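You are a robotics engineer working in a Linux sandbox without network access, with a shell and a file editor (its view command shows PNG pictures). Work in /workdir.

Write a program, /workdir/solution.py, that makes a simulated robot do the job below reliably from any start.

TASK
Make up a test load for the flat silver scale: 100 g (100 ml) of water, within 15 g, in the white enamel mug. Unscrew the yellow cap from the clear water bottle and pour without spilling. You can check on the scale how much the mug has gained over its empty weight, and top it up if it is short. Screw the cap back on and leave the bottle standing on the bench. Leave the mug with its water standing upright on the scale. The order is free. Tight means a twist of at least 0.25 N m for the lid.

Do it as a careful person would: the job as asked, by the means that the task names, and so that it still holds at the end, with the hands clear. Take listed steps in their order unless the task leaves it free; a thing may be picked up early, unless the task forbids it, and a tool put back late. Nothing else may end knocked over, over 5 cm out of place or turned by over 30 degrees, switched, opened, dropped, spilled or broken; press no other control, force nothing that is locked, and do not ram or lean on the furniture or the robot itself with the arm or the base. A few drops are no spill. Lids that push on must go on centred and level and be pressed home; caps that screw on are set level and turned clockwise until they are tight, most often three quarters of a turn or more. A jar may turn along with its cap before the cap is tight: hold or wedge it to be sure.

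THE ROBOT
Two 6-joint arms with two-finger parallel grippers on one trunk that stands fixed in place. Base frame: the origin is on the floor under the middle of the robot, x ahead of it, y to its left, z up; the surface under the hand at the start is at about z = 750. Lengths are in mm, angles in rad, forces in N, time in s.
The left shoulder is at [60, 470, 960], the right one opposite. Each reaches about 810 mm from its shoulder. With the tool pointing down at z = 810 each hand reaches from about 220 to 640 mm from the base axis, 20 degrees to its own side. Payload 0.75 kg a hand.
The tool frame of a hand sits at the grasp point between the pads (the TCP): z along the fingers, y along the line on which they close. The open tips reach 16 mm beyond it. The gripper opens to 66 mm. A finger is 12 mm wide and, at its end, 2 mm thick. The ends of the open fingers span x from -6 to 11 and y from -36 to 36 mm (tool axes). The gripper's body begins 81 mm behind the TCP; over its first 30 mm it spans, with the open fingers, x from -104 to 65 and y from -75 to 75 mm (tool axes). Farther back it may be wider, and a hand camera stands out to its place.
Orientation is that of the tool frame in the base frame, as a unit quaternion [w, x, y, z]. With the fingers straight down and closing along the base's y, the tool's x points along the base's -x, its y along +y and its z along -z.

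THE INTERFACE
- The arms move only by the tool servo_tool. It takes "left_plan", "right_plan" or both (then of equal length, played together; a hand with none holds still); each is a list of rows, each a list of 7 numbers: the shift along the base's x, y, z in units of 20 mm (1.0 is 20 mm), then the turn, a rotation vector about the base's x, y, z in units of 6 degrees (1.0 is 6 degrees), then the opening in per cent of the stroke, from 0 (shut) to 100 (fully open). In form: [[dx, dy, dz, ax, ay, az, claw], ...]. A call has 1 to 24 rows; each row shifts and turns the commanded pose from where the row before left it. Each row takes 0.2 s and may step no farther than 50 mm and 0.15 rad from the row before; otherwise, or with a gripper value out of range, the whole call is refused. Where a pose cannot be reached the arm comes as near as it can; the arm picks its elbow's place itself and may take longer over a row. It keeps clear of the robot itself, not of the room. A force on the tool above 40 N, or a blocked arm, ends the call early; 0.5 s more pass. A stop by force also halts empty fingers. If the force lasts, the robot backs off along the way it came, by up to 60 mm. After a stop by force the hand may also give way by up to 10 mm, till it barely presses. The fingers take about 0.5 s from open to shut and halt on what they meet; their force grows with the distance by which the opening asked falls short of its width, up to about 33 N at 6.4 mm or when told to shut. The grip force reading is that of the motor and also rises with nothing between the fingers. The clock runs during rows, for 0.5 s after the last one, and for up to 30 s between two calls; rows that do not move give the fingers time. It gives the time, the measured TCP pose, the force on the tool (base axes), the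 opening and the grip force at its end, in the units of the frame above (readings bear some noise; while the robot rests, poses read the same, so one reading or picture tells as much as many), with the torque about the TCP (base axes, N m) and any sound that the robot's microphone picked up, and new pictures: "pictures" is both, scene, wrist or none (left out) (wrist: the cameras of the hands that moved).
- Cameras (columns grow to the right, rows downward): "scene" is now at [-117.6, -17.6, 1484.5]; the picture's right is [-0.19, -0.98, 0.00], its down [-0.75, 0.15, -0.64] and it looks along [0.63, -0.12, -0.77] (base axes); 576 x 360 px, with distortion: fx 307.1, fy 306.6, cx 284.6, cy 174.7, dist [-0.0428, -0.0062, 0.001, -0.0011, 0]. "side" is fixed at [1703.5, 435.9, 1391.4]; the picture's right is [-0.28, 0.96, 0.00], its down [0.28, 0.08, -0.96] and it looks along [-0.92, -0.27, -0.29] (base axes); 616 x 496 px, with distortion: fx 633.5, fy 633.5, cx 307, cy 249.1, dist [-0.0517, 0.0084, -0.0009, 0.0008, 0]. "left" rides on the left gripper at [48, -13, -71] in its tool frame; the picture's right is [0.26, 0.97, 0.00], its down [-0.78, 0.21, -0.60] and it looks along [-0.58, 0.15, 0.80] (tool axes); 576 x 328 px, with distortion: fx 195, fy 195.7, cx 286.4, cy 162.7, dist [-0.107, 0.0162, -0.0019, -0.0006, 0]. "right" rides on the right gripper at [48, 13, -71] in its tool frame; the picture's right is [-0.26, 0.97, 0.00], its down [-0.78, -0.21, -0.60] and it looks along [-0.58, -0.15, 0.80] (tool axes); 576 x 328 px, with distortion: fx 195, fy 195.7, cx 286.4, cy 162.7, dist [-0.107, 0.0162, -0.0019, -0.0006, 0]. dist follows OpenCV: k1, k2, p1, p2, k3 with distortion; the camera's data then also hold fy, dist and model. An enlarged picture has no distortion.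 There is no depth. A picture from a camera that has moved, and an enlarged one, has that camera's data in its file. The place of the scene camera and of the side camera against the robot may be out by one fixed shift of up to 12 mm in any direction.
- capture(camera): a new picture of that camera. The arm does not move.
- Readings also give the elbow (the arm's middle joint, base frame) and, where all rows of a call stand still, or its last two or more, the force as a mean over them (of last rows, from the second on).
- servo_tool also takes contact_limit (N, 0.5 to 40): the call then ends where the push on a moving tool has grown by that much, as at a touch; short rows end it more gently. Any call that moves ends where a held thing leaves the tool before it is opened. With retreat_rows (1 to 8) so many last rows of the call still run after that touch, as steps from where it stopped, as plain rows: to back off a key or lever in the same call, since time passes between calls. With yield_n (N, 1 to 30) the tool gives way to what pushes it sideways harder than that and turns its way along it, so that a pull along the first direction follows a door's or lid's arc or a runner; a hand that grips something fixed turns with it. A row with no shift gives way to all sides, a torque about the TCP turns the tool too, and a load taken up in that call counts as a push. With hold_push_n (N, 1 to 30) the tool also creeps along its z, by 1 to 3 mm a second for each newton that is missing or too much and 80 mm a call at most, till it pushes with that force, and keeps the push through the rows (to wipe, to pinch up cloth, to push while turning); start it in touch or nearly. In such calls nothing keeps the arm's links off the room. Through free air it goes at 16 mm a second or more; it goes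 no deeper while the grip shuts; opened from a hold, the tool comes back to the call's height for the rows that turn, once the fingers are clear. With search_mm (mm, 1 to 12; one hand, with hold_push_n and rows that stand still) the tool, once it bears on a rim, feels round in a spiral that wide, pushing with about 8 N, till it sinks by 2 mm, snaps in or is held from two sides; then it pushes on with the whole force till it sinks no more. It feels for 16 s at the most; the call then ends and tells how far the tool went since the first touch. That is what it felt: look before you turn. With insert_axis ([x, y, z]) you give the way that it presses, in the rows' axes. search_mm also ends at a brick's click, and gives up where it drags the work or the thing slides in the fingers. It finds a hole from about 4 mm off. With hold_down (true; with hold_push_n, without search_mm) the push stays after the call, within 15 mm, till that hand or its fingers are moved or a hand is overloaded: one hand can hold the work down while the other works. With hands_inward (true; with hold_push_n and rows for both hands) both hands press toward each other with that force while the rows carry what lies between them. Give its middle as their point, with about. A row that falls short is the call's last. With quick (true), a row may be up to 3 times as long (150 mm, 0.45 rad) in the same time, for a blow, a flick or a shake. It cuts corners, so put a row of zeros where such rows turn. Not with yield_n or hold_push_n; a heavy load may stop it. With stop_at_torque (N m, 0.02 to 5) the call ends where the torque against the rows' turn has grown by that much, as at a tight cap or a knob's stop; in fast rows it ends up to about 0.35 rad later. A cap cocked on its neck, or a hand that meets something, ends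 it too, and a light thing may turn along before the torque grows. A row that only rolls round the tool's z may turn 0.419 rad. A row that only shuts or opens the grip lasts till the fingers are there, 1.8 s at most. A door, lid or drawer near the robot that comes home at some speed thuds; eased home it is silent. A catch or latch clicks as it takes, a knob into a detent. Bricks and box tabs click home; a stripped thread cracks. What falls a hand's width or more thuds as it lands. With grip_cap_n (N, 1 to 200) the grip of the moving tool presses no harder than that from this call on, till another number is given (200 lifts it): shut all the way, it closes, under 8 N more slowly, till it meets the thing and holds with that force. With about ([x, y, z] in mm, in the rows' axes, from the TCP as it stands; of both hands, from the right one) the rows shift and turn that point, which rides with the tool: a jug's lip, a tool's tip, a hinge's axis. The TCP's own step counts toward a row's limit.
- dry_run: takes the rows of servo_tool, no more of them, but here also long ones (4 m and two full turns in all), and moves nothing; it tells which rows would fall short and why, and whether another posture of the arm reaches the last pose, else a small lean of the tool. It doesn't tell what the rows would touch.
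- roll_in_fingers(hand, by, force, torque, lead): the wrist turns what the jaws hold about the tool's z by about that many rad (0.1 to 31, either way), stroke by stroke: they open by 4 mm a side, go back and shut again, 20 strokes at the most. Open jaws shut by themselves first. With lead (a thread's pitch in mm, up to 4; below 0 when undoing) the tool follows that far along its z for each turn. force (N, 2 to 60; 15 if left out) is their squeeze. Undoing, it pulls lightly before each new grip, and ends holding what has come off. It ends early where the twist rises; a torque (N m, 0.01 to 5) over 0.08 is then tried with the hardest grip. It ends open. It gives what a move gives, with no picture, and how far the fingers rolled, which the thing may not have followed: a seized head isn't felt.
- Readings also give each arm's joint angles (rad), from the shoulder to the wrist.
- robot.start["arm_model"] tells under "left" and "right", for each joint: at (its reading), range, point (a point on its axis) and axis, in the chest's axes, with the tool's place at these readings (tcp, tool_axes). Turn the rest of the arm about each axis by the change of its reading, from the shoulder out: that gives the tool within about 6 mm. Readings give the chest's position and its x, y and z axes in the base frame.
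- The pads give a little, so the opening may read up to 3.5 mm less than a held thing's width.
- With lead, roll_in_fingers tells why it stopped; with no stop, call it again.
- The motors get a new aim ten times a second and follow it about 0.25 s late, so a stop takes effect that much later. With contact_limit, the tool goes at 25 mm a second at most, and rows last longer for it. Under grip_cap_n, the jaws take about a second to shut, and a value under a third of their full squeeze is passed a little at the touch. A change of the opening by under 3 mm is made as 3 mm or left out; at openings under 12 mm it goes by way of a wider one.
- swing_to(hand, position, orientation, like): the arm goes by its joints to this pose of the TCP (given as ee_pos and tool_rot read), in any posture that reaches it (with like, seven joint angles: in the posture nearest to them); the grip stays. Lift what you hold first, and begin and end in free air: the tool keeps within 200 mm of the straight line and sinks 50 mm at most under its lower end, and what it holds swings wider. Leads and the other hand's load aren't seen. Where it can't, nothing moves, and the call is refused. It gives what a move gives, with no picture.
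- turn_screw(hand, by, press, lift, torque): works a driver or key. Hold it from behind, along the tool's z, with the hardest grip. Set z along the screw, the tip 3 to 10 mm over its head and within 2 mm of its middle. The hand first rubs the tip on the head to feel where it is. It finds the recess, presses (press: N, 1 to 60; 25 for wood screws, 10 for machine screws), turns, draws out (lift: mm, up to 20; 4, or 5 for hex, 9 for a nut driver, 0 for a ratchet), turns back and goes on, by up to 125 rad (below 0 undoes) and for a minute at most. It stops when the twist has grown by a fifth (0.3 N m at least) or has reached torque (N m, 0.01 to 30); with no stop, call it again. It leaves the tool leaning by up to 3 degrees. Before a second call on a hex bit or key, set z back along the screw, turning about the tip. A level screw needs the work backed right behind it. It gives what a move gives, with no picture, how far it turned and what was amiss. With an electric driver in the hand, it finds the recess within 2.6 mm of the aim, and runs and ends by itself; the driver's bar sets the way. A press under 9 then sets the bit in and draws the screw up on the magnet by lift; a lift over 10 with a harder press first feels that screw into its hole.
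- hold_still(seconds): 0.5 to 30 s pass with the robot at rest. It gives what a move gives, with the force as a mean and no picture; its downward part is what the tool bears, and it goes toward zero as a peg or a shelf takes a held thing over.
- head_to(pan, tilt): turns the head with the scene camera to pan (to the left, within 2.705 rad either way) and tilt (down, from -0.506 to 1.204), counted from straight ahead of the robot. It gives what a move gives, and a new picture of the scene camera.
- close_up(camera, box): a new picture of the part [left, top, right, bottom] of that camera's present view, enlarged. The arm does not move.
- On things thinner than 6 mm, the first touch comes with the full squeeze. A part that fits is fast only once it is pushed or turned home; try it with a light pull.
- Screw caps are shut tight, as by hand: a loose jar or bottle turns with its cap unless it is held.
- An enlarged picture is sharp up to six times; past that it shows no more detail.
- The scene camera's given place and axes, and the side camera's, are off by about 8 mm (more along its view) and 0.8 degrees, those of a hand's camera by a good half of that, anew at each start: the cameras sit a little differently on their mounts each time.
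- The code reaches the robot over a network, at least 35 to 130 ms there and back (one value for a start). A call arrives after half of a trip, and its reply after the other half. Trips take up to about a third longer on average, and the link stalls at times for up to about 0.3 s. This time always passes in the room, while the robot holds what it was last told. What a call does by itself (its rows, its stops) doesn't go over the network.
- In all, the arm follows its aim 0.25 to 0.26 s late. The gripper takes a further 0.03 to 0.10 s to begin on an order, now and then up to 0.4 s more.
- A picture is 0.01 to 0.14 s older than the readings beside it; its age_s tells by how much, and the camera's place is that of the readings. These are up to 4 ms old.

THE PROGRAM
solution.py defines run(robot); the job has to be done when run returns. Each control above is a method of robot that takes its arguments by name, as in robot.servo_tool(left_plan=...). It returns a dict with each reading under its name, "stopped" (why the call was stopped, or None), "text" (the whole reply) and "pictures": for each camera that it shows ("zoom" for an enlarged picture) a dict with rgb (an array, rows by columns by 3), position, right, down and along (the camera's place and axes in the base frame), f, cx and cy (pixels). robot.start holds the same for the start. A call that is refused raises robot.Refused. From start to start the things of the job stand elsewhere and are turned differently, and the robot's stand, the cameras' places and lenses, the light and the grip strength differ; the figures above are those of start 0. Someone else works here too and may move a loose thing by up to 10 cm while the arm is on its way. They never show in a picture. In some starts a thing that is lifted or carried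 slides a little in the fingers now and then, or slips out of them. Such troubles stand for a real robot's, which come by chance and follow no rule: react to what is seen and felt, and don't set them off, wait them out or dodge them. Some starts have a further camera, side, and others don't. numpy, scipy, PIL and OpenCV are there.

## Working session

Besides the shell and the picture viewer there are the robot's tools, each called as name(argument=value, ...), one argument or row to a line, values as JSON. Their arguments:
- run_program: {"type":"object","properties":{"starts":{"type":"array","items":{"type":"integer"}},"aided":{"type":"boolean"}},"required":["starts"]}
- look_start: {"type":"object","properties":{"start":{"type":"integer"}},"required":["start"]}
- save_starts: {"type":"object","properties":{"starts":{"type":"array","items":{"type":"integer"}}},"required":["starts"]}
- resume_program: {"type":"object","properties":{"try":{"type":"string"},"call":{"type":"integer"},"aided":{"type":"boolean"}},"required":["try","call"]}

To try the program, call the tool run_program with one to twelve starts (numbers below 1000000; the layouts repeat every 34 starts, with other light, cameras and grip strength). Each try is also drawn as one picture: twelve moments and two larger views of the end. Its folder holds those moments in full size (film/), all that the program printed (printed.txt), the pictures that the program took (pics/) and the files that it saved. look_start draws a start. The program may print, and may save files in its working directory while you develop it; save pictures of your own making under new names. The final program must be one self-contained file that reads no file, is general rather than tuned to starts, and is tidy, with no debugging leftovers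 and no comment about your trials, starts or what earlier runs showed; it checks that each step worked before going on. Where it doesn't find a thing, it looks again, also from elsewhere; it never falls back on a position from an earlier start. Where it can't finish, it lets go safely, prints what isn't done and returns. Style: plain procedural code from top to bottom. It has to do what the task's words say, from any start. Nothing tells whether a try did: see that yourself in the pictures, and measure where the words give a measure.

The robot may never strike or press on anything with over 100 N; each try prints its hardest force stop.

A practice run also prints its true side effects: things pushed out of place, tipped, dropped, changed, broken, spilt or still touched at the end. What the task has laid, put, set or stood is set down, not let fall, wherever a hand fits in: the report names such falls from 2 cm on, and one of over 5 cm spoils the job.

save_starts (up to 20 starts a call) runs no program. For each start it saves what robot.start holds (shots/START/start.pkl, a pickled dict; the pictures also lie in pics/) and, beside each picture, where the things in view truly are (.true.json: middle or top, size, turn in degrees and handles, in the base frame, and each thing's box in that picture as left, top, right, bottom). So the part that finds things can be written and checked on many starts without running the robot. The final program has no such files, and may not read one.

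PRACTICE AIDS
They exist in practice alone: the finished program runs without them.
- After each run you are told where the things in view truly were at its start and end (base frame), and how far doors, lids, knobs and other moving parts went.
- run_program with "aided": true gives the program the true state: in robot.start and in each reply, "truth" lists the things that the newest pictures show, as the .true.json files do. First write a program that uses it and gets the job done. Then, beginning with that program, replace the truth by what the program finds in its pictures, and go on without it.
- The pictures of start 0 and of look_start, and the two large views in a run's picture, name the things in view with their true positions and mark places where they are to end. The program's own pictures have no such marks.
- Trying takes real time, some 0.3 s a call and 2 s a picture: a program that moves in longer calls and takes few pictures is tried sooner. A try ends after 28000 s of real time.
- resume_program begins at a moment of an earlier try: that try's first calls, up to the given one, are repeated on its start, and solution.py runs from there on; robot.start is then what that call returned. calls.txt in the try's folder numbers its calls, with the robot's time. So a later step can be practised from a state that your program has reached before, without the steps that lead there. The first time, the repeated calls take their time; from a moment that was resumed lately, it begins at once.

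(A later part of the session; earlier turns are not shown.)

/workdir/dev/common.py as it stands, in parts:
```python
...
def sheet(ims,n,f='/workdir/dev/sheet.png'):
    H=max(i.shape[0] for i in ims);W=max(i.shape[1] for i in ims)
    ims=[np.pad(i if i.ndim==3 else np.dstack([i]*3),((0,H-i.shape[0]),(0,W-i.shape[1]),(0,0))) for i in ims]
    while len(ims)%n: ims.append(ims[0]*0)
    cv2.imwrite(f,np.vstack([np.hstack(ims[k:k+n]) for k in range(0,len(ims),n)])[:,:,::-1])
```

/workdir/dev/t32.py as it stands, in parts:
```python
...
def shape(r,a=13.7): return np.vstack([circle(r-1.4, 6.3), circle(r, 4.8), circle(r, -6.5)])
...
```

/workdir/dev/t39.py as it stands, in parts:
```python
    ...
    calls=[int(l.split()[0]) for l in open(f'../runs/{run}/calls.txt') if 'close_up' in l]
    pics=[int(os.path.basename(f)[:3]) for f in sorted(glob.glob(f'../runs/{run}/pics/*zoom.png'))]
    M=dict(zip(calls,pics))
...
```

View /workdir/runs/037_start50/film.png

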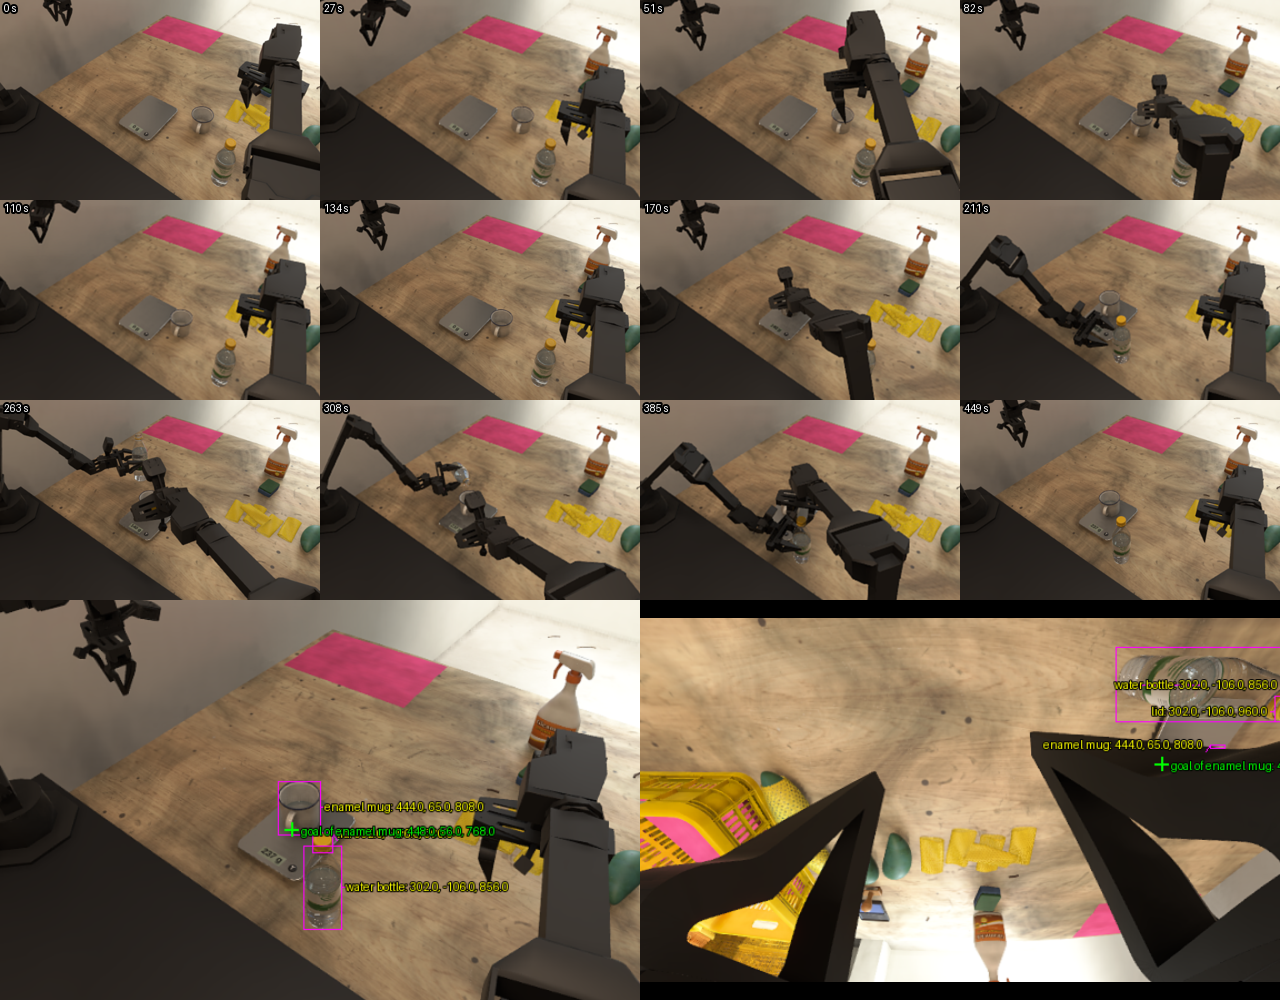

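View /workdir/runs/037_start52/film.png

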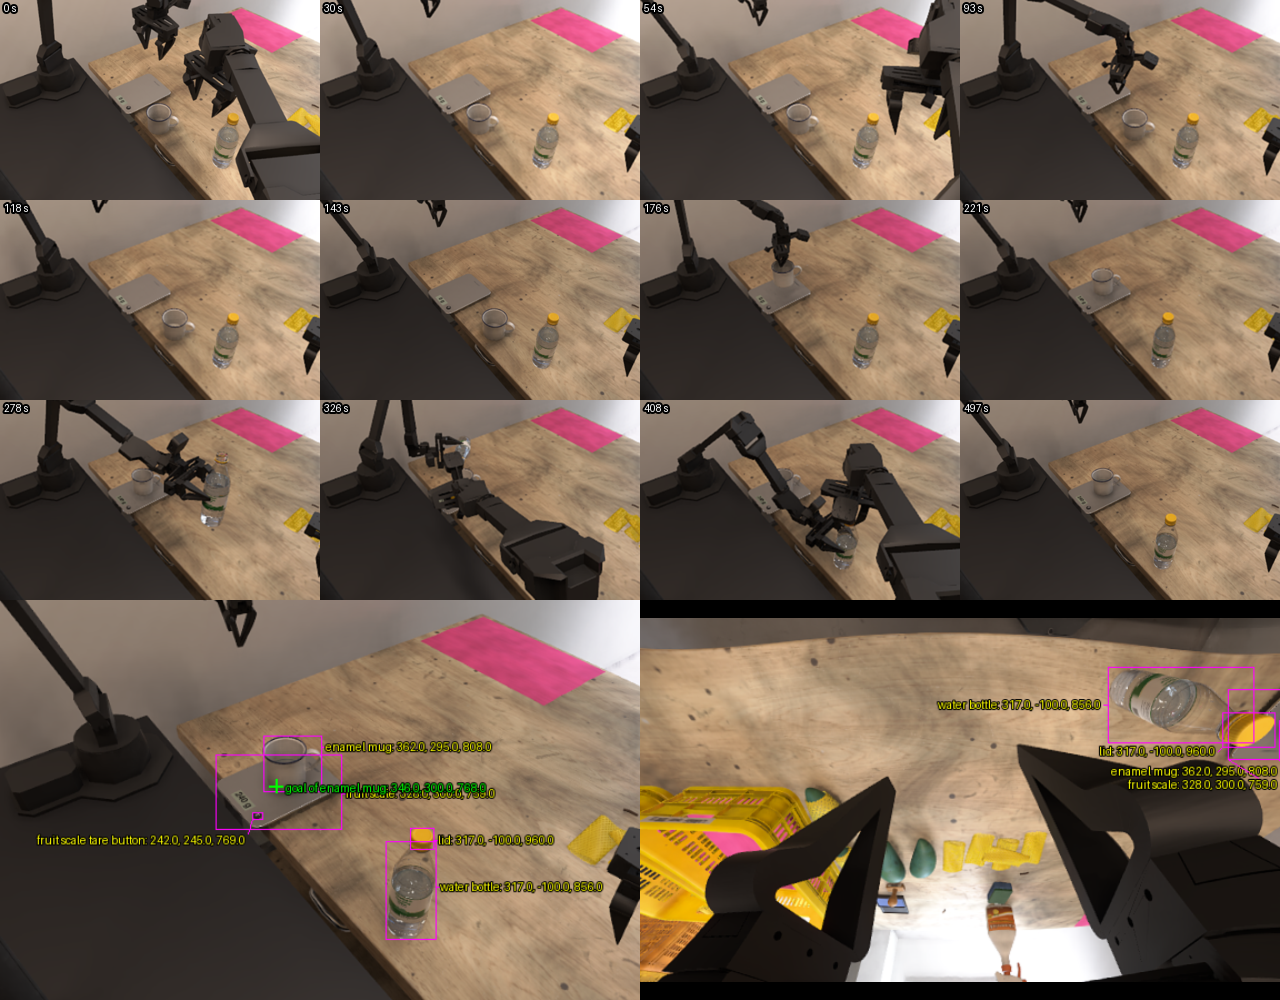

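run_program(
  starts=[58,59,60,61,62,63,64,65,66,67,68,69],
)

```text
start 58: the program ran to its end; ended at 466 s after 396 calls; force stops 0; side effects: none; picture: runs/038_start58/film.png
truly, at the start (base frame, mm): water bottle middle [229.0, -135.0, 856.0], turned 34.0 degrees; enamel mug middle [395.0, 15.0, 790.0], turned 175.0 degrees; fruit scale pan top [350.0, 200.0, 768.0], turned -90.0 degrees; lid middle [229.0, -135.0, 960.0], turned 34.0 degrees; fruit scale tare button middle [246.0, 145.0, 769.0], slid to -0.0 (shut 0.0, open 2.0); fruit scale middle [332.0, 200.0, 759.0], turned -90.0 degrees
truly, at the end (base frame, mm): water bottle middle [364.0, -104.0, 856.0], turned 19.0 degrees; enamel mug middle [338.0, 198.0, 808.0], turned -173.0 degrees; fruit scale pan top [350.0, 200.0, 768.0], turned -90.0 degrees; lid middle [364.0, -104.0, 960.0], turned 67.0 degrees; fruit scale middle [332.0, 200.0, 759.0], turned -90.0 degrees; fruit scale tare button middle [246.0, 145.0, 769.0], slid to -0.0 (shut 0.0, open 2.0); foam sleeve middle [645.0, -437.0, 758.0], its own corners [[588.0, -398.0, 757.0], [579.0, -455.0, 761.0], [702.0, -476.0, 758.0], [711.0, -418.0, 759.0]], 100% lying open
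truly, parts that move: fruit scale tare button slides from 0 (shut) to 2 (open) mm: -0 at the start, -0 to -0 on the way, -0 at the end
The mug on the scale has gained 102 g, and the bottle stands shut.

start 59: the program ran to its end; ended at 471 s after 390 calls; force stops 0; side effects: none; picture: runs/038_start59/film.png
truly, at the start (base frame, mm): water bottle middle [403.0, -213.0, 856.0], turned 108.0 degrees; enamel mug middle [412.0, 50.0, 790.0], turned -111.0 degrees; fruit scale pan top [398.0, 229.0, 768.0], turned -90.0 degrees; lid middle [403.0, -213.0, 960.0], turned 108.0 degrees; fruit scale tare button middle [294.0, 174.0, 769.0], slid to -0.0 (shut 0.0, open 2.0); fruit scale middle [380.0, 229.0, 759.0], turned -90.0 degrees
truly, at the end (base frame, mm): water bottle middle [318.0, -105.0, 856.0], turned 148.0 degrees; enamel mug middle [401.0, 214.0, 808.0], turned -88.0 degrees; fruit scale pan top [398.0, 229.0, 768.0], turned -90.0 degrees; lid middle [318.0, -105.0, 960.0], turned 171.0 degrees; fruit scale middle [380.0, 229.0, 759.0], turned -90.0 degrees; fruit scale tare button middle [294.0, 174.0, 769.0], slid to -0.0 (shut 0.0, open 2.0)
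truly, parts that move: fruit scale tare button slides from 0 (shut) to 2 (open) mm: -0 at the start, -0 to -0 on the way, -0 at the end
Trouble: the mug is not where it was
The mug on the scale has gained 100 g, and the bottle stands shut.

start 60: the program ran to its end; ended at 398 s after 336 calls; force stops 0; side effects: none; picture: runs/038_start60/film.png
truly, at the start (base frame, mm): water bottle middle [357.0, -118.0, 856.0], turned 67.0 degrees; enamel mug middle [571.0, 199.0, 790.0], turned -99.0 degrees; fruit scale pan top [448.0, 372.0, 768.0], turned -90.0 degrees; lid middle [357.0, -118.0, 960.0], turned 67.0 degrees; fruit scale tare button middle [344.0, 317.0, 769.0], slid to -0.0 (shut 0.0, open 2.0); fruit scale middle [430.0, 372.0, 759.0], turned -90.0 degrees
truly, at the end (base frame, mm): water bottle middle [318.0, -100.0, 856.0], turned 74.0 degrees; enamel mug middle [448.0, 357.0, 808.0], turned -88.0 degrees; fruit scale pan top [448.0, 372.0, 768.0], turned -90.0 degrees; fruit scale tare button middle [344.0, 317.0, 769.0], slid to -0.0 (shut 0.0, open 2.0); lid middle [318.0, -100.0, 960.0], turned 122.0 degrees; fruit scale middle [430.0, 372.0, 759.0], turned -90.0 degrees
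truly, parts that move: fruit scale tare button slides from 0 (shut) to 2 (open) mm: -0 at the start, -0 to -0 on the way, -0 at the end
The mug on the scale has gained 99 g, and the bottle stands shut.

start 61: the program ran to its end; ended at 407 s after 335 calls; force stops 0; side effects: none; picture: runs/038_start61/film.png
truly, at the start (base frame, mm): water bottle middle [455.0, -187.0, 856.0], turned -169.0 degrees; enamel mug middle [596.0, 162.0, 790.0], turned -100.0 degrees; fruit scale pan top [498.0, 329.0, 768.0], turned -90.0 degrees; lid middle [455.0, -187.0, 960.0], turned -169.0 degrees; fruit scale tare button middle [394.0, 274.0, 769.0], slid to -0.0 (shut 0.0, open 2.0); fruit scale middle [480.0, 329.0, 759.0], turned -90.0 degrees
truly, at the end (base frame, mm): water bottle middle [320.0, -97.0, 856.0], turned -151.0 degrees; enamel mug middle [505.0, 316.0, 808.0], turned -90.0 degrees; fruit scale pan top [498.0, 329.0, 768.0], turned -90.0 degrees; lid middle [320.0, -97.0, 960.0], turned -110.0 degrees; fruit scale tare button middle [394.0, 274.0, 769.0], slid to -0.0 (shut 0.0, open 2.0); fruit scale middle [480.0, 329.0, 759.0], turned -90.0 degrees
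truly, parts that move: fruit scale tare button slides from 0 (shut) to 2 (open) mm: -0 at the start, -0 to -0 on the way, -0 at the end
The mug on the scale has gained 97 g, and the bottle stands shut.

start 62: the program ran to its end; ended at 411 s after 343 calls; force stops 0; side effects: none; picture: runs/038_start62/film.png
truly, at the start (base frame, mm): water bottle middle [408.0, -147.0, 856.0], turned -82.0 degrees; enamel mug middle [499.0, -13.0, 790.0], turned -55.0 degrees; fruit scale pan top [448.0, 173.0, 768.0], turned -90.0 degrees; lid middle [408.0, -147.0, 960.0], turned -82.0 degrees; fruit scale tare button middle [344.0, 118.0, 769.0], slid to -0.0 (shut 0.0, open 2.0); fruit scale middle [430.0, 173.0, 759.0], turned -90.0 degrees
truly, at the end (base frame, mm): water bottle middle [316.0, -89.0, 856.0], turned -67.0 degrees; enamel mug middle [450.0, 165.0, 808.0], turned -42.0 degrees; fruit scale pan top [448.0, 173.0, 768.0], turned -90.0 degrees; lid middle [316.0, -89.0, 960.0], turned -24.0 degrees; fruit scale middle [430.0, 173.0, 759.0], turned -90.0 degrees; fruit scale tare button middle [344.0, 118.0, 769.0], slid to -0.0 (shut 0.0, open 2.0)
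truly, parts that move: fruit scale tare button slides from 0 (shut) to 2 (open) mm: -0 at the start, -0 to -0 on the way, -0 at the end
The mug on the scale has gained 93 g, and the bottle stands shut.

start 63: the program ran to its end; ended at 428 s after 344 calls; force stops 0; side effects: none; picture: runs/038_start63/film.png
truly, at the start (base frame, mm): water bottle middle [469.0, -177.0, 856.0], turned -51.0 degrees; enamel mug middle [430.0, -1.0, 790.0], turned 146.0 degrees; fruit scale pan top [455.0, 200.0, 768.0], turned -90.0 degrees; lid middle [469.0, -177.0, 960.0], turned -51.0 degrees; fruit scale tare button middle [351.0, 145.0, 769.0], slid to -0.0 (shut 0.0, open 2.0); fruit scale middle [437.0, 200.0, 759.0], turned -90.0 degrees
truly, at the end (base frame, mm): water bottle middle [318.0, -102.0, 856.0], turned -31.0 degrees; enamel mug middle [443.0, 209.0, 808.0], turned 158.0 degrees; fruit scale pan top [455.0, 200.0, 768.0], turned -90.0 degrees; lid middle [318.0, -102.0, 960.0], turned 15.0 degrees; fruit scale middle [437.0, 200.0, 759.0], turned -90.0 degrees; fruit scale tare button middle [351.0, 145.0, 769.0], slid to -0.0 (shut 0.0, open 2.0)
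truly, parts that move: fruit scale tare button slides from 0 (shut) to 2 (open) mm: -0 at the start, -0 to -0 on the way, -0 at the end
The mug on the scale has gained 101 g, and the bottle stands shut.

start 64: the program ran to its end; ended at 409 s after 339 calls; force stops 0; side effects: none; picture: runs/038_start64/film.png
truly, at the start (base frame, mm): water bottle middle [507.0, -166.0, 856.0], turned -129.0 degrees; enamel mug middle [561.0, 2.0, 790.0], turned -18.0 degrees; fruit scale pan top [448.0, 244.0, 768.0], turned -90.0 degrees; lid middle [507.0, -166.0, 960.0], turned -129.0 degrees; fruit scale tare button middle [344.0, 189.0, 769.0], slid to -0.0 (shut 0.0, open 2.0); fruit scale middle [430.0, 244.0, 759.0], turned -90.0 degrees
truly, at the end (base frame, mm): water bottle middle [321.0, -98.0, 856.0], turned -92.0 degrees; enamel mug middle [455.0, 230.0, 808.0], turned -18.0 degrees; fruit scale pan top [448.0, 244.0, 768.0], turned -90.0 degrees; lid middle [321.0, -98.0, 960.0], turned -56.0 degrees; fruit scale middle [430.0, 244.0, 759.0], turned -90.0 degrees; fruit scale tare button middle [344.0, 189.0, 769.0], slid to -0.0 (shut 0.0, open 2.0)
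truly, parts that move: fruit scale tare button slides from 0 (shut) to 2 (open) mm: -0 at the start, -0 to -0 on the way, -0 at the end
The mug on the scale has gained 99 g, and the bottle stands shut.

start 65: the program ran to its end; ended at 417 s after 344 calls; force stops 0; side effects: none; picture: runs/038_start65/film.png
truly, at the start (base frame, mm): water bottle middle [239.0, -126.0, 856.0], turned -101.0 degrees; enamel mug middle [419.0, 46.0, 790.0], turned -104.0 degrees; fruit scale pan top [365.0, 300.0, 768.0], turned -90.0 degrees; lid middle [239.0, -126.0, 960.0], turned -101.0 degrees; fruit scale tare button middle [261.0, 245.0, 769.0], slid to -0.0 (shut 0.0, open 2.0); fruit scale middle [347.0, 300.0, 759.0], turned -90.0 degrees; foam sleeve middle [640.0, -184.0, 758.0], its own corners [[576.0, -160.0, 759.0], [580.0, -218.0, 760.0], [704.0, -209.0, 757.0], [700.0, -151.0, 760.0]], 100% lying open
truly, at the end (base frame, mm): water bottle middle [319.0, -90.0, 856.0], turned -119.0 degrees; enamel mug middle [367.0, 283.0, 808.0], turned -84.0 degrees; fruit scale pan top [365.0, 300.0, 768.0], turned -90.0 degrees; lid middle [319.0, -90.0, 960.0], turned -59.0 degrees; fruit scale middle [347.0, 300.0, 759.0], turned -90.0 degrees; fruit scale tare button middle [261.0, 245.0, 769.0], slid to -0.0 (shut 0.0, open 2.0)
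truly, parts that move: fruit scale tare button slides from 0 (shut) to 2 (open) mm: -0 at the start, -0 to -0 on the way, -0 at the end
The mug on the scale has gained 104 g, and the bottle stands shut.

start 66: the program ran to its end; ended at 443 s after 387 calls; force stops 0; side effects: none; picture: runs/038_start66/film.png
truly, at the start (base frame, mm): water bottle middle [481.0, -84.0, 856.0], turned -42.0 degrees; enamel mug middle [365.0, 70.0, 790.0], turned -65.0 degrees; fruit scale pan top [448.0, 329.0, 768.0], turned -90.0 degrees; lid middle [481.0, -84.0, 960.0], turned -42.0 degrees; fruit scale tare button middle [344.0, 274.0, 769.0], slid to -0.0 (shut 0.0, open 2.0); fruit scale middle [430.0, 329.0, 759.0], turned -90.0 degrees
truly, at the end (base frame, mm): water bottle middle [309.0, -90.0, 856.0], turned -26.0 degrees; enamel mug middle [459.0, 320.0, 808.0], turned -40.0 degrees; fruit scale pan top [448.0, 329.0, 768.0], turned -90.0 degrees; fruit scale tare button middle [344.0, 274.0, 769.0], slid to -0.0 (shut 0.0, open 2.0); lid middle [309.0, -90.0, 960.0], turned 19.0 degrees; fruit scale middle [430.0, 329.0, 759.0], turned -90.0 degrees
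truly, parts that move: fruit scale tare button slides from 0 (shut) to 2 (open) mm: -0 at the start, -0 to -0 on the way, -0 at the end
The mug on the scale has gained 97 g, and the bottle stands shut.

start 67: the program ran to its end; ended at 391 s after 336 calls; force stops 0; side effects: none; picture: runs/038_start67/film.png
truly, at the start (base frame, mm): water bottle middle [351.0, -221.0, 856.0], turned -91.0 degrees; enamel mug middle [336.0, 12.0, 790.0], turned 145.0 degrees; fruit scale pan top [440.0, 250.0, 768.0], turned -90.0 degrees; lid middle [351.0, -221.0, 960.0], turned -91.0 degrees; fruit scale tare button middle [336.0, 195.0, 769.0], slid to -0.0 (shut 0.0, open 2.0); fruit scale middle [422.0, 250.0, 759.0], turned -90.0 degrees
truly, at the end (base frame, mm): water bottle middle [315.0, -102.0, 856.0], turned -63.0 degrees; enamel mug middle [425.0, 252.0, 808.0], turned 174.0 degrees; fruit scale pan top [440.0, 250.0, 768.0], turned -90.0 degrees; lid middle [315.0, -102.0, 960.0], turned -30.0 degrees; fruit scale middle [422.0, 250.0, 759.0], turned -90.0 degrees; fruit scale tare button middle [336.0, 195.0, 769.0], slid to -0.0 (shut 0.0, open 2.0)
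truly, parts that move: fruit scale tare button slides from 0 (shut) to 2 (open) mm: -0 at the start, -0 to -0 on the way, -0 at the end
The mug on the scale has gained 96 g, and the bottle stands shut.

start 68: the program ran to its end; ended at 484 s after 374 calls; force stops 0; side effects: none; picture: runs/038_start68/film.png
truly, at the start (base frame, mm): water bottle middle [396.0, -175.0, 856.0], turned -65.0 degrees; enamel mug middle [335.0, -19.0, 790.0], turned 63.0 degrees; fruit scale pan top [401.0, 250.0, 768.0], turned -90.0 degrees; lid middle [396.0, -175.0, 960.0], turned -65.0 degrees; fruit scale tare button middle [297.0, 195.0, 769.0], slid to -0.0 (shut 0.0, open 2.0); fruit scale middle [383.0, 250.0, 759.0], turned -90.0 degrees
truly, at the end (base frame, mm): water bottle middle [319.0, -95.0, 856.0], turned -40.0 degrees; enamel mug middle [398.0, 261.0, 808.0], turned 93.0 degrees; fruit scale pan top [401.0, 250.0, 768.0], turned -90.0 degrees; lid middle [319.0, -95.0, 960.0], turned -8.0 degrees; fruit scale middle [383.0, 250.0, 759.0], turned -90.0 degrees; fruit scale tare button middle [297.0, 195.0, 769.0], slid to -0.0 (shut 0.0, open 2.0)
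truly, parts that move: fruit scale tare button slides from 0 (shut) to 2 (open) mm: -0 at the start, -0 to -0 on the way, -0 at the end
Trouble: the mug is not where it was
The mug on the scale has gained 101 g, and the bottle stands shut.

start 69: the program ran to its end; ended at 430 s after 377 calls; force stops 0; side effects: none; picture: runs/038_start69/film.png
truly, at the start (base frame, mm): water bottle middle [447.0, -164.0, 856.0], turned 25.0 degrees; enamel mug middle [349.0, 49.0, 790.0], turned -10.0 degrees; fruit scale pan top [448.0, 205.0, 768.0], turned -90.0 degrees; lid middle [447.0, -164.0, 960.0], turned 25.0 degrees; fruit scale tare button middle [344.0, 150.0, 769.0], slid to -0.0 (shut 0.0, open 2.0); fruit scale middle [430.0, 205.0, 759.0], turned -90.0 degrees
truly, at the end (base frame, mm): water bottle middle [312.0, -98.0, 856.0], turned 57.0 degrees; enamel mug middle [460.0, 207.0, 808.0], turned 30.0 degrees; fruit scale pan top [448.0, 205.0, 768.0], turned -90.0 degrees; lid middle [312.0, -98.0, 960.0], turned 96.0 degrees; fruit scale middle [430.0, 205.0, 759.0], turned -90.0 degrees; fruit scale tare button middle [344.0, 150.0, 769.0], slid to -0.0 (shut 0.0, open 2.0)
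truly, parts that move: fruit scale tare button slides from 0 (shut) to 2 (open) mm: -0 at the start, -0 to -0 on the way, -0 at the end
The mug on the scale has gained 98 g, and the bottle stands shut.
```

```bash
cd /workdir/dev; grep -h "= tighten" ../runs/02[78]*/log.txt ../runs/03[56]*/log.txt | sed 's/.*-> (\([^)]*\)).* T/\1 T/' | tr '\n' ';'; python3 - <<'E'
import glob,cv2,numpy as np
from common import *
ims=[]
for r in sorted(glob.glob('../runs/03[78]_*')):
    f=sorted(glob.glob(r+'/pics/*zoom.png'))[-1]
    im=cv2.imread(f)[:,:,::-1];h,w=im.shape[:2];im=cv2.resize(np.ascontiguousarray(im[::-1,::-1]),(300,170),interpolation=cv2.INTER_AREA)
    cv2.putText(im,r[-2:],(5,20),0,.7,(255,0,0),2);ims.append(im)
sheet(ims,6)
E
```

```text
4.74 True T0.74;4.64 True T0.64;4.65 True T0.60;4.65 True T0.57;4.64 True T0.58;4.75 True T0.58;4.74 True T0.59;4.64 True T0.56;4.74 True T0.64;4.85 True T0.75;4.64 True T0.56;4.59 True T0.61;4.63 True T0.60;4.84 True T0.70;4.75 True T0.59;4.75 True T0.59;4.65 True T0.57;4.65 True T0.59;4.64 True T0.58;0.12 True T0.57;4.75 True T0.77;0.21 True T0.67;4.64 True T0.58;0.22 True T0.56;5.15 True T0.79;0.10 True T0.56;
```

View /workdir/dev/sheet.png

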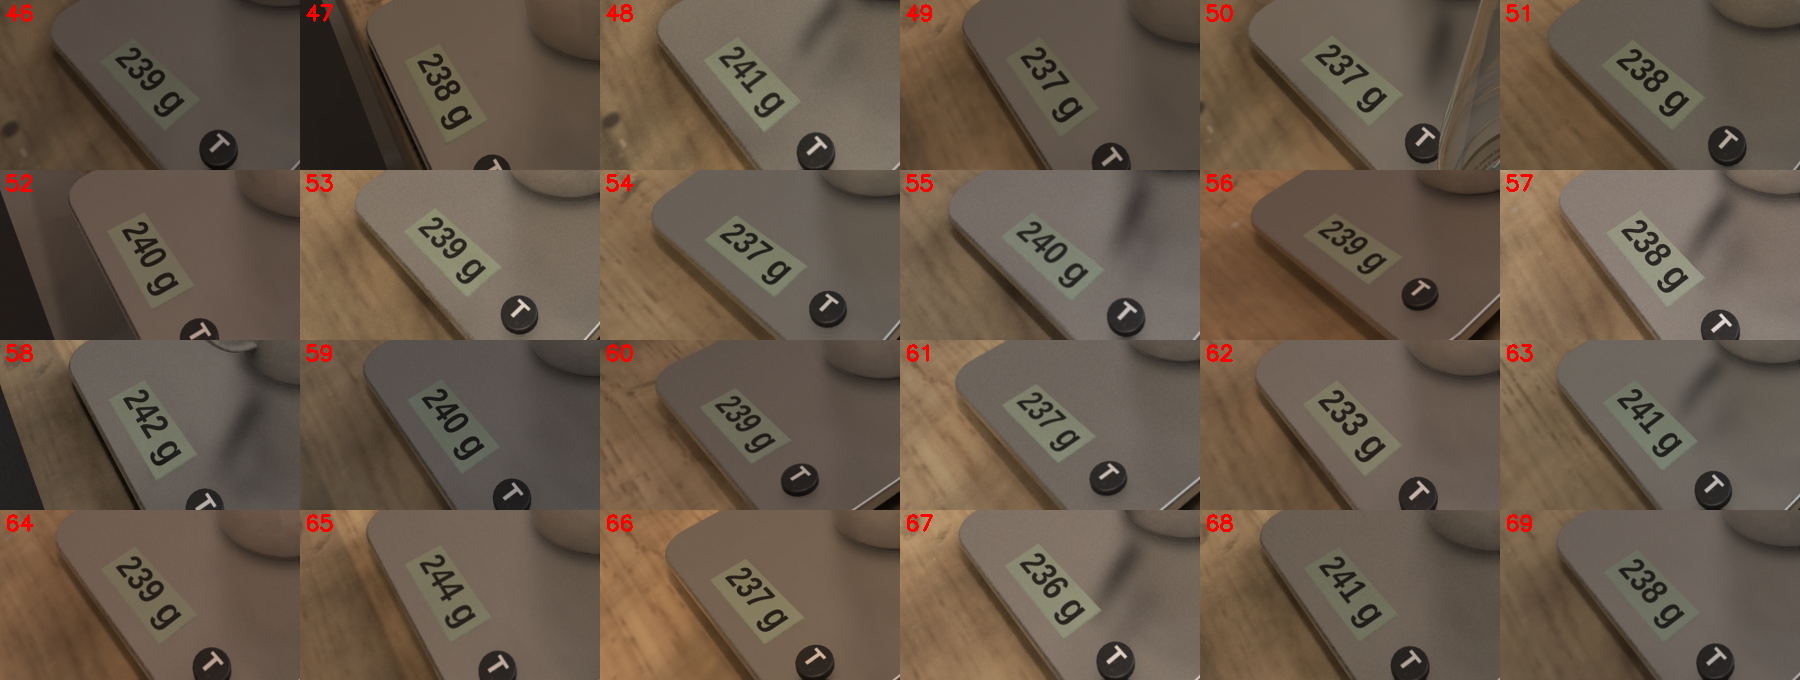

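```bash
cd /workdir/dev; python3 - <<'E'
import glob
for r in sorted(glob.glob('../runs/03[78]_*'))+['../runs/035_start34']:
    L=[l.split() for l in open(r+'/calls.txt') if l.split()[0].isdigit()]
    z=[i for i,l in enumerate(L) if l[3]=='close_up']
    a=z[-4]
    print(r[-2:],L[a][0],' '.join('%.1f'%(float(L[i][1])-float(L[i-1][1])) for i in range(a+1,z[-3]-6)))
E
```

```text
46 302 1.5 0.8 0.8 0.8 1.7 1.1 0.8 0.8 1.2 1.4 1.0 1.0 1.8 0.8
47 308 1.3 0.7 0.8 0.8 1.2 1.1 0.8 0.7 1.2 1.4 1.0 1.0
48 307 1.5 0.9 0.8 0.9 1.0 1.7 1.2 0.8 1.3 1.5 1.2 1.2 1.8 0.8
49 324 1.6 0.8 0.7 0.8 0.8 1.1 1.1 0.8 0.7 1.2 1.4 1.1 1.4 1.5 0.8 5.5
50 346 1.4 0.8 0.7 1.2 1.0 0.8 1.1 1.4 1.3 1.2 1.7 0.8 5.4
51 362 1.4 0.9 0.8 0.8 0.8 0.8 0.8 0.9 1.7 1.0 0.8 0.8 1.2 1.4 1.2 1.2 1.8 0.9
52 374 1.4 0.8 0.8 0.8 1.2 1.0 0.7 0.8 0.8 1.9 1.3 1.2 1.2 1.8 0.8 5.4
53 336 1.4 0.7 0.8 0.7 0.8 1.2 1.0 0.7 0.8 1.1 1.4 1.2 0.9 1.8 0.7
54 298 1.5 0.9 0.8 0.8 1.3 1.0 0.9 0.8 1.3 1.4 1.2 1.1 1.6 0.9
55 365 1.4 1.0 0.7 0.8 0.7 0.8 1.1 1.0 0.8 1.1 1.4 0.9 1.6 1.7 0.8 5.4
56 304 1.5 0.8 0.7 1.2 1.1 0.7 0.9 1.2 1.4 1.1 1.2 1.6 0.8
57 282 1.3 0.8 0.8 0.8 0.8 1.2 1.1 0.8 0.8 1.2 1.4 1.2 1.6 1.8 0.8
58 371 1.5 0.8 0.8 0.8 1.2 1.1 1.2 1.4 1.2 1.2 1.8 0.8
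59 363 1.4 0.7 0.9 0.8 1.6 1.0 0.8 0.8 1.1 1.4 1.2 1.5 1.8 0.8
60 312 1.5 0.7 1.2 1.0 0.8 1.2 1.4 1.1 1.0 1.8 0.7
61 308 1.4 0.8 0.8 0.8 1.2 1.1 0.8 0.8 1.6 1.3 1.4 1.3 1.8 0.8
62 319 1.5 0.8 0.8 1.7 1.1 1.2 1.4 1.2 1.0 1.6 0.9
63 316 1.5 0.8 0.9 0.8 1.2 1.1 0.8 0.9 1.2 1.5 1.2 1.2 1.7 0.8 5.5
64 313 1.2 0.8 0.8 1.2 1.0 0.8 2.0 1.4 1.2 1.2 1.6 0.8 5.4
65 316 1.2 0.9 0.8 0.8 0.8 1.2 1.1 0.8 0.8 1.2 1.4 1.0 1.2 1.8 0.8
66 356 1.4 0.7 0.8 0.7 0.8 0.8 1.1 1.0 0.8 0.7 0.8 1.1 1.4 1.1 1.2 1.8 0.7 5.5
67 309 1.2 0.8 0.7 0.8 1.1 1.1 0.7 1.1 1.4 1.1 1.6 1.8 0.7 5.4
68 349 1.4 0.8 1.7 1.1 0.8 0.8 1.2 1.6 1.4 1.6 1.6 0.8
69 351 1.5 0.8 0.8 1.2 1.0 0.8 0.7 1.2 1.4 1.1 1.0 1.6 0.8
34 325 1.5 0.8 0.8 0.8 0.8 0.9 0.8 0.8 1.7 0.1 1.1 0.8 1.2 0.1 1.4 1.3 0.1 2.1 0.1 1.8 0.8
```

```bash
cd /workdir/dev; sed -n 371,380p ../runs/038_start58/calls.txt; sed -n 319,327p ../runs/038_start62/calls.txt; cat > ../solution.py <<'E'
def run(robot):
    print('T at resume', robot.start['right_ft_torque'], robot.start['stopped'])
    def state(r):
        T={t['name']:t for t in robot.capture(camera='scene').get('truth',[])}
        T.update({t['name']:t for t in robot.capture(camera='right').get('truth',[])})
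        print('T %.2f q6 %.1f'%(r['right_ft_torque'][2], r['right_joint angles'][6]*57.3), [(n,T[n].get('yaw'),T[n]['centre'][2]) for n in ('lid','water bottle') if n in T])
    state(robot.start)
    for i in range(9):
        state(robot.servo_tool(right_plan=[[0,0,0,0,0,-0.5,0]]))
E
```

```text
371 423.6 s close_up
372 425.1 s servo_tool
373 425.9 s servo_tool
374 426.7 s servo_tool
375 427.5 s servo_tool
376 428.7 s servo_tool
377 429.8 s servo_tool
378 431.0 s servo_tool
379 432.4 s servo_tool
380 433.6 s servo_tool
319 369.5 s close_up
320 371.0 s servo_tool
321 371.8 s servo_tool
322 372.6 s servo_tool
323 374.3 s servo_tool
324 375.4 s servo_tool
325 376.6 s servo_tool
326 378.0 s servo_tool
327 379.2 s servo_tool
```

resume_program(
  try="038_start58",
  call=377,
  aided=true,
)

```text
start 58: the program ran to its end; ended at 439 s after 29 calls; force stops 0; side effects: bottle is still touched; bottle/cap is still touched; picture: runs/039_start58/film.png
truly, at the start (base frame, mm): water bottle middle [229.0, -135.0, 856.0], turned 34.0 degrees; enamel mug middle [395.0, 15.0, 790.0], turned 175.0 degrees; fruit scale pan top [350.0, 200.0, 768.0], turned -90.0 degrees; lid middle [229.0, -135.0, 960.0], turned 34.0 degrees; fruit scale tare button middle [246.0, 145.0, 769.0], slid to -0.0 (shut 0.0, open 2.0); fruit scale middle [332.0, 200.0, 759.0], turned -90.0 degrees
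truly, at the end (base frame, mm): water bottle middle [362.0, -103.0, 857.0], turned 15.0 degrees; enamel mug middle [338.0, 198.0, 808.0], turned -173.0 degrees; fruit scale pan top [350.0, 200.0, 768.0], turned -90.0 degrees; lid middle [361.0, -103.0, 960.0], turned 58.0 degrees; fruit scale tare button middle [246.0, 145.0, 769.0], slid to -0.0 (shut 0.0, open 2.0); fruit scale middle [332.0, 200.0, 759.0], turned -90.0 degrees; foam sleeve middle [640.0, -284.0, 758.0], its own corners [[576.0, -260.0, 759.0], [580.0, -318.0, 760.0], [704.0, -309.0, 757.0], [700.0, -251.0, 760.0]], 100% lying open; foam sleeve middle [660.0, -360.0, 770.0], its own corners [[610.0, -406.0, 773.0], [663.0, -428.0, 775.0], [711.0, -314.0, 766.0], [658.0, -292.0, 771.0]], 100% lying open; foam sleeve middle [665.0, -361.0, 757.0], its own corners [[604.0, -329.0, 760.0], [601.0, -387.0, 756.0], [726.0, -393.0, 760.0], [729.0, -335.0, 757.0]], 100% lying open
truly, parts that move: fruit scale tare button slides from 0 (shut) to 2 (open) mm: -0 at the start, -0 to -0 on the way, -0 at the end
T at resume [-0.54, 0.16, -0.54] stopped in row 3 (right hand): the torque grew by the amount asked; the commanded pose is now the measured one
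T -0.54 q6 -154.9 [('lid', 67.0, 960.0), ('water bottle', 19.0, 857.0)]
T 0.02 q6 -154.5 [('lid', 67.0, 960.0), ('water bottle', 19.0, 857.0)]
T 0.51 q6 -153.3 [('lid', 66.0, 960.0), ('water bottle', 19.0, 857.0)]
T 0.52 q6 -150.2 [('lid', 66.0, 960.0), ('water bottle', 19.0, 857.0)]
T 0.53 q6 -147.2 [('lid', 63.0, 960.0), ('water bottle', 19.0, 857.0)]
T 0.71 q6 -144.5 [('lid', 63.0, 960.0), ('water bottle', 19.0, 857.0)]
T 0.73 q6 -141.8 [('lid', 62.0, 960.0), ('water bottle', 19.0, 857.0)]
T 0.77 q6 -138.9 [('lid', 61.0, 960.0), ('water bottle', 18.0, 857.0)]
T 0.82 q6 -136.4 [('lid', 60.0, 960.0), ('water bottle', 17.0, 857.0)]
T 0.76 q6 -133.2 [('lid', 58.0, 960.0), ('water bottle', 15.0, 857.0)]
```

resume_program(
  try="038_start62",
  call=324,
  aided=true,
)

```text
start 62: the program ran to its end; ended at 385 s after 29 calls; force stops 0; side effects: bottle is still touched; bottle/cap is still touched; picture: runs/040_start62/film.png
truly, at the start (base frame, mm): water bottle middle [408.0, -147.0, 856.0], turned -82.0 degrees; enamel mug middle [499.0, -13.0, 790.0], turned -55.0 degrees; fruit scale pan top [448.0, 173.0, 768.0], turned -90.0 degrees; lid middle [408.0, -147.0, 960.0], turned -82.0 degrees; fruit scale tare button middle [344.0, 118.0, 769.0], slid to -0.0 (shut 0.0, open 2.0); fruit scale middle [430.0, 173.0, 759.0], turned -90.0 degrees
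truly, at the end (base frame, mm): water bottle middle [315.0, -89.0, 857.0], turned -67.0 degrees; enamel mug middle [450.0, 165.0, 808.0], turned -42.0 degrees; fruit scale pan top [448.0, 173.0, 768.0], turned -90.0 degrees; lid middle [314.0, -89.0, 960.0], turned -26.0 degrees; fruit scale tare button middle [344.0, 118.0, 769.0], slid to -0.0 (shut 0.0, open 2.0); fruit scale middle [430.0, 173.0, 759.0], turned -90.0 degrees; foam sleeve middle [690.0, -184.0, 758.0], its own corners [[626.0, -160.0, 759.0], [630.0, -218.0, 760.0], [754.0, -209.0, 757.0], [750.0, -151.0, 760.0]], 100% lying open; foam sleeve middle [710.0, -260.0, 770.0], its own corners [[660.0, -306.0, 773.0], [713.0, -328.0, 775.0], [761.0, -214.0, 766.0], [708.0, -192.0, 771.0]], 100% lying open; foam sleeve middle [715.0, -261.0, 757.0], its own corners [[654.0, -229.0, 760.0], [651.0, -287.0, 756.0], [776.0, -293.0, 760.0], [779.0, -235.0, 757.0]], 100% lying open
truly, parts that move: fruit scale tare button slides from 0 (shut) to 2 (open) mm: -0 at the start, -0 to -0 on the way, -0 at the end
T at resume [0.07, 0.07, -0.56] stopped in row 3 (right hand): the torque grew by the amount asked; the commanded pose is now the measured one
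T -0.56 q6 -154.7 [('lid', -24.0, 960.0), ('water bottle', -67.0, 857.0)]
T 0.15 q6 -154.3 [('lid', -25.0, 960.0), ('water bottle', -67.0, 857.0)]
T 0.55 q6 -153.2 [('lid', -26.0, 960.0), ('water bottle', -67.0, 857.0)]
T 0.81 q6 -151.0 [('lid', -27.0, 960.0), ('water bottle', -67.0, 857.0)]
T 0.98 q6 -148.4 [('lid', -27.0, 960.0), ('water bottle', -67.0, 857.0)]
T 0.82 q6 -145.1 [('lid', -27.0, 960.0), ('water bottle', -67.0, 857.0)]
T 0.79 q6 -142.0 [('lid', -27.0, 960.0), ('water bottle', -67.0, 857.0)]
T 0.70 q6 -138.9 [('lid', -27.0, 960.0), ('water bottle', -67.0, 857.0)]
T 0.66 q6 -135.5 [('lid', -27.0, 960.0), ('water bottle', -67.0, 857.0)]
T 0.50 q6 -132.0 [('lid', -26.0, 960.0), ('water bottle', -67.0, 857.0)]
```

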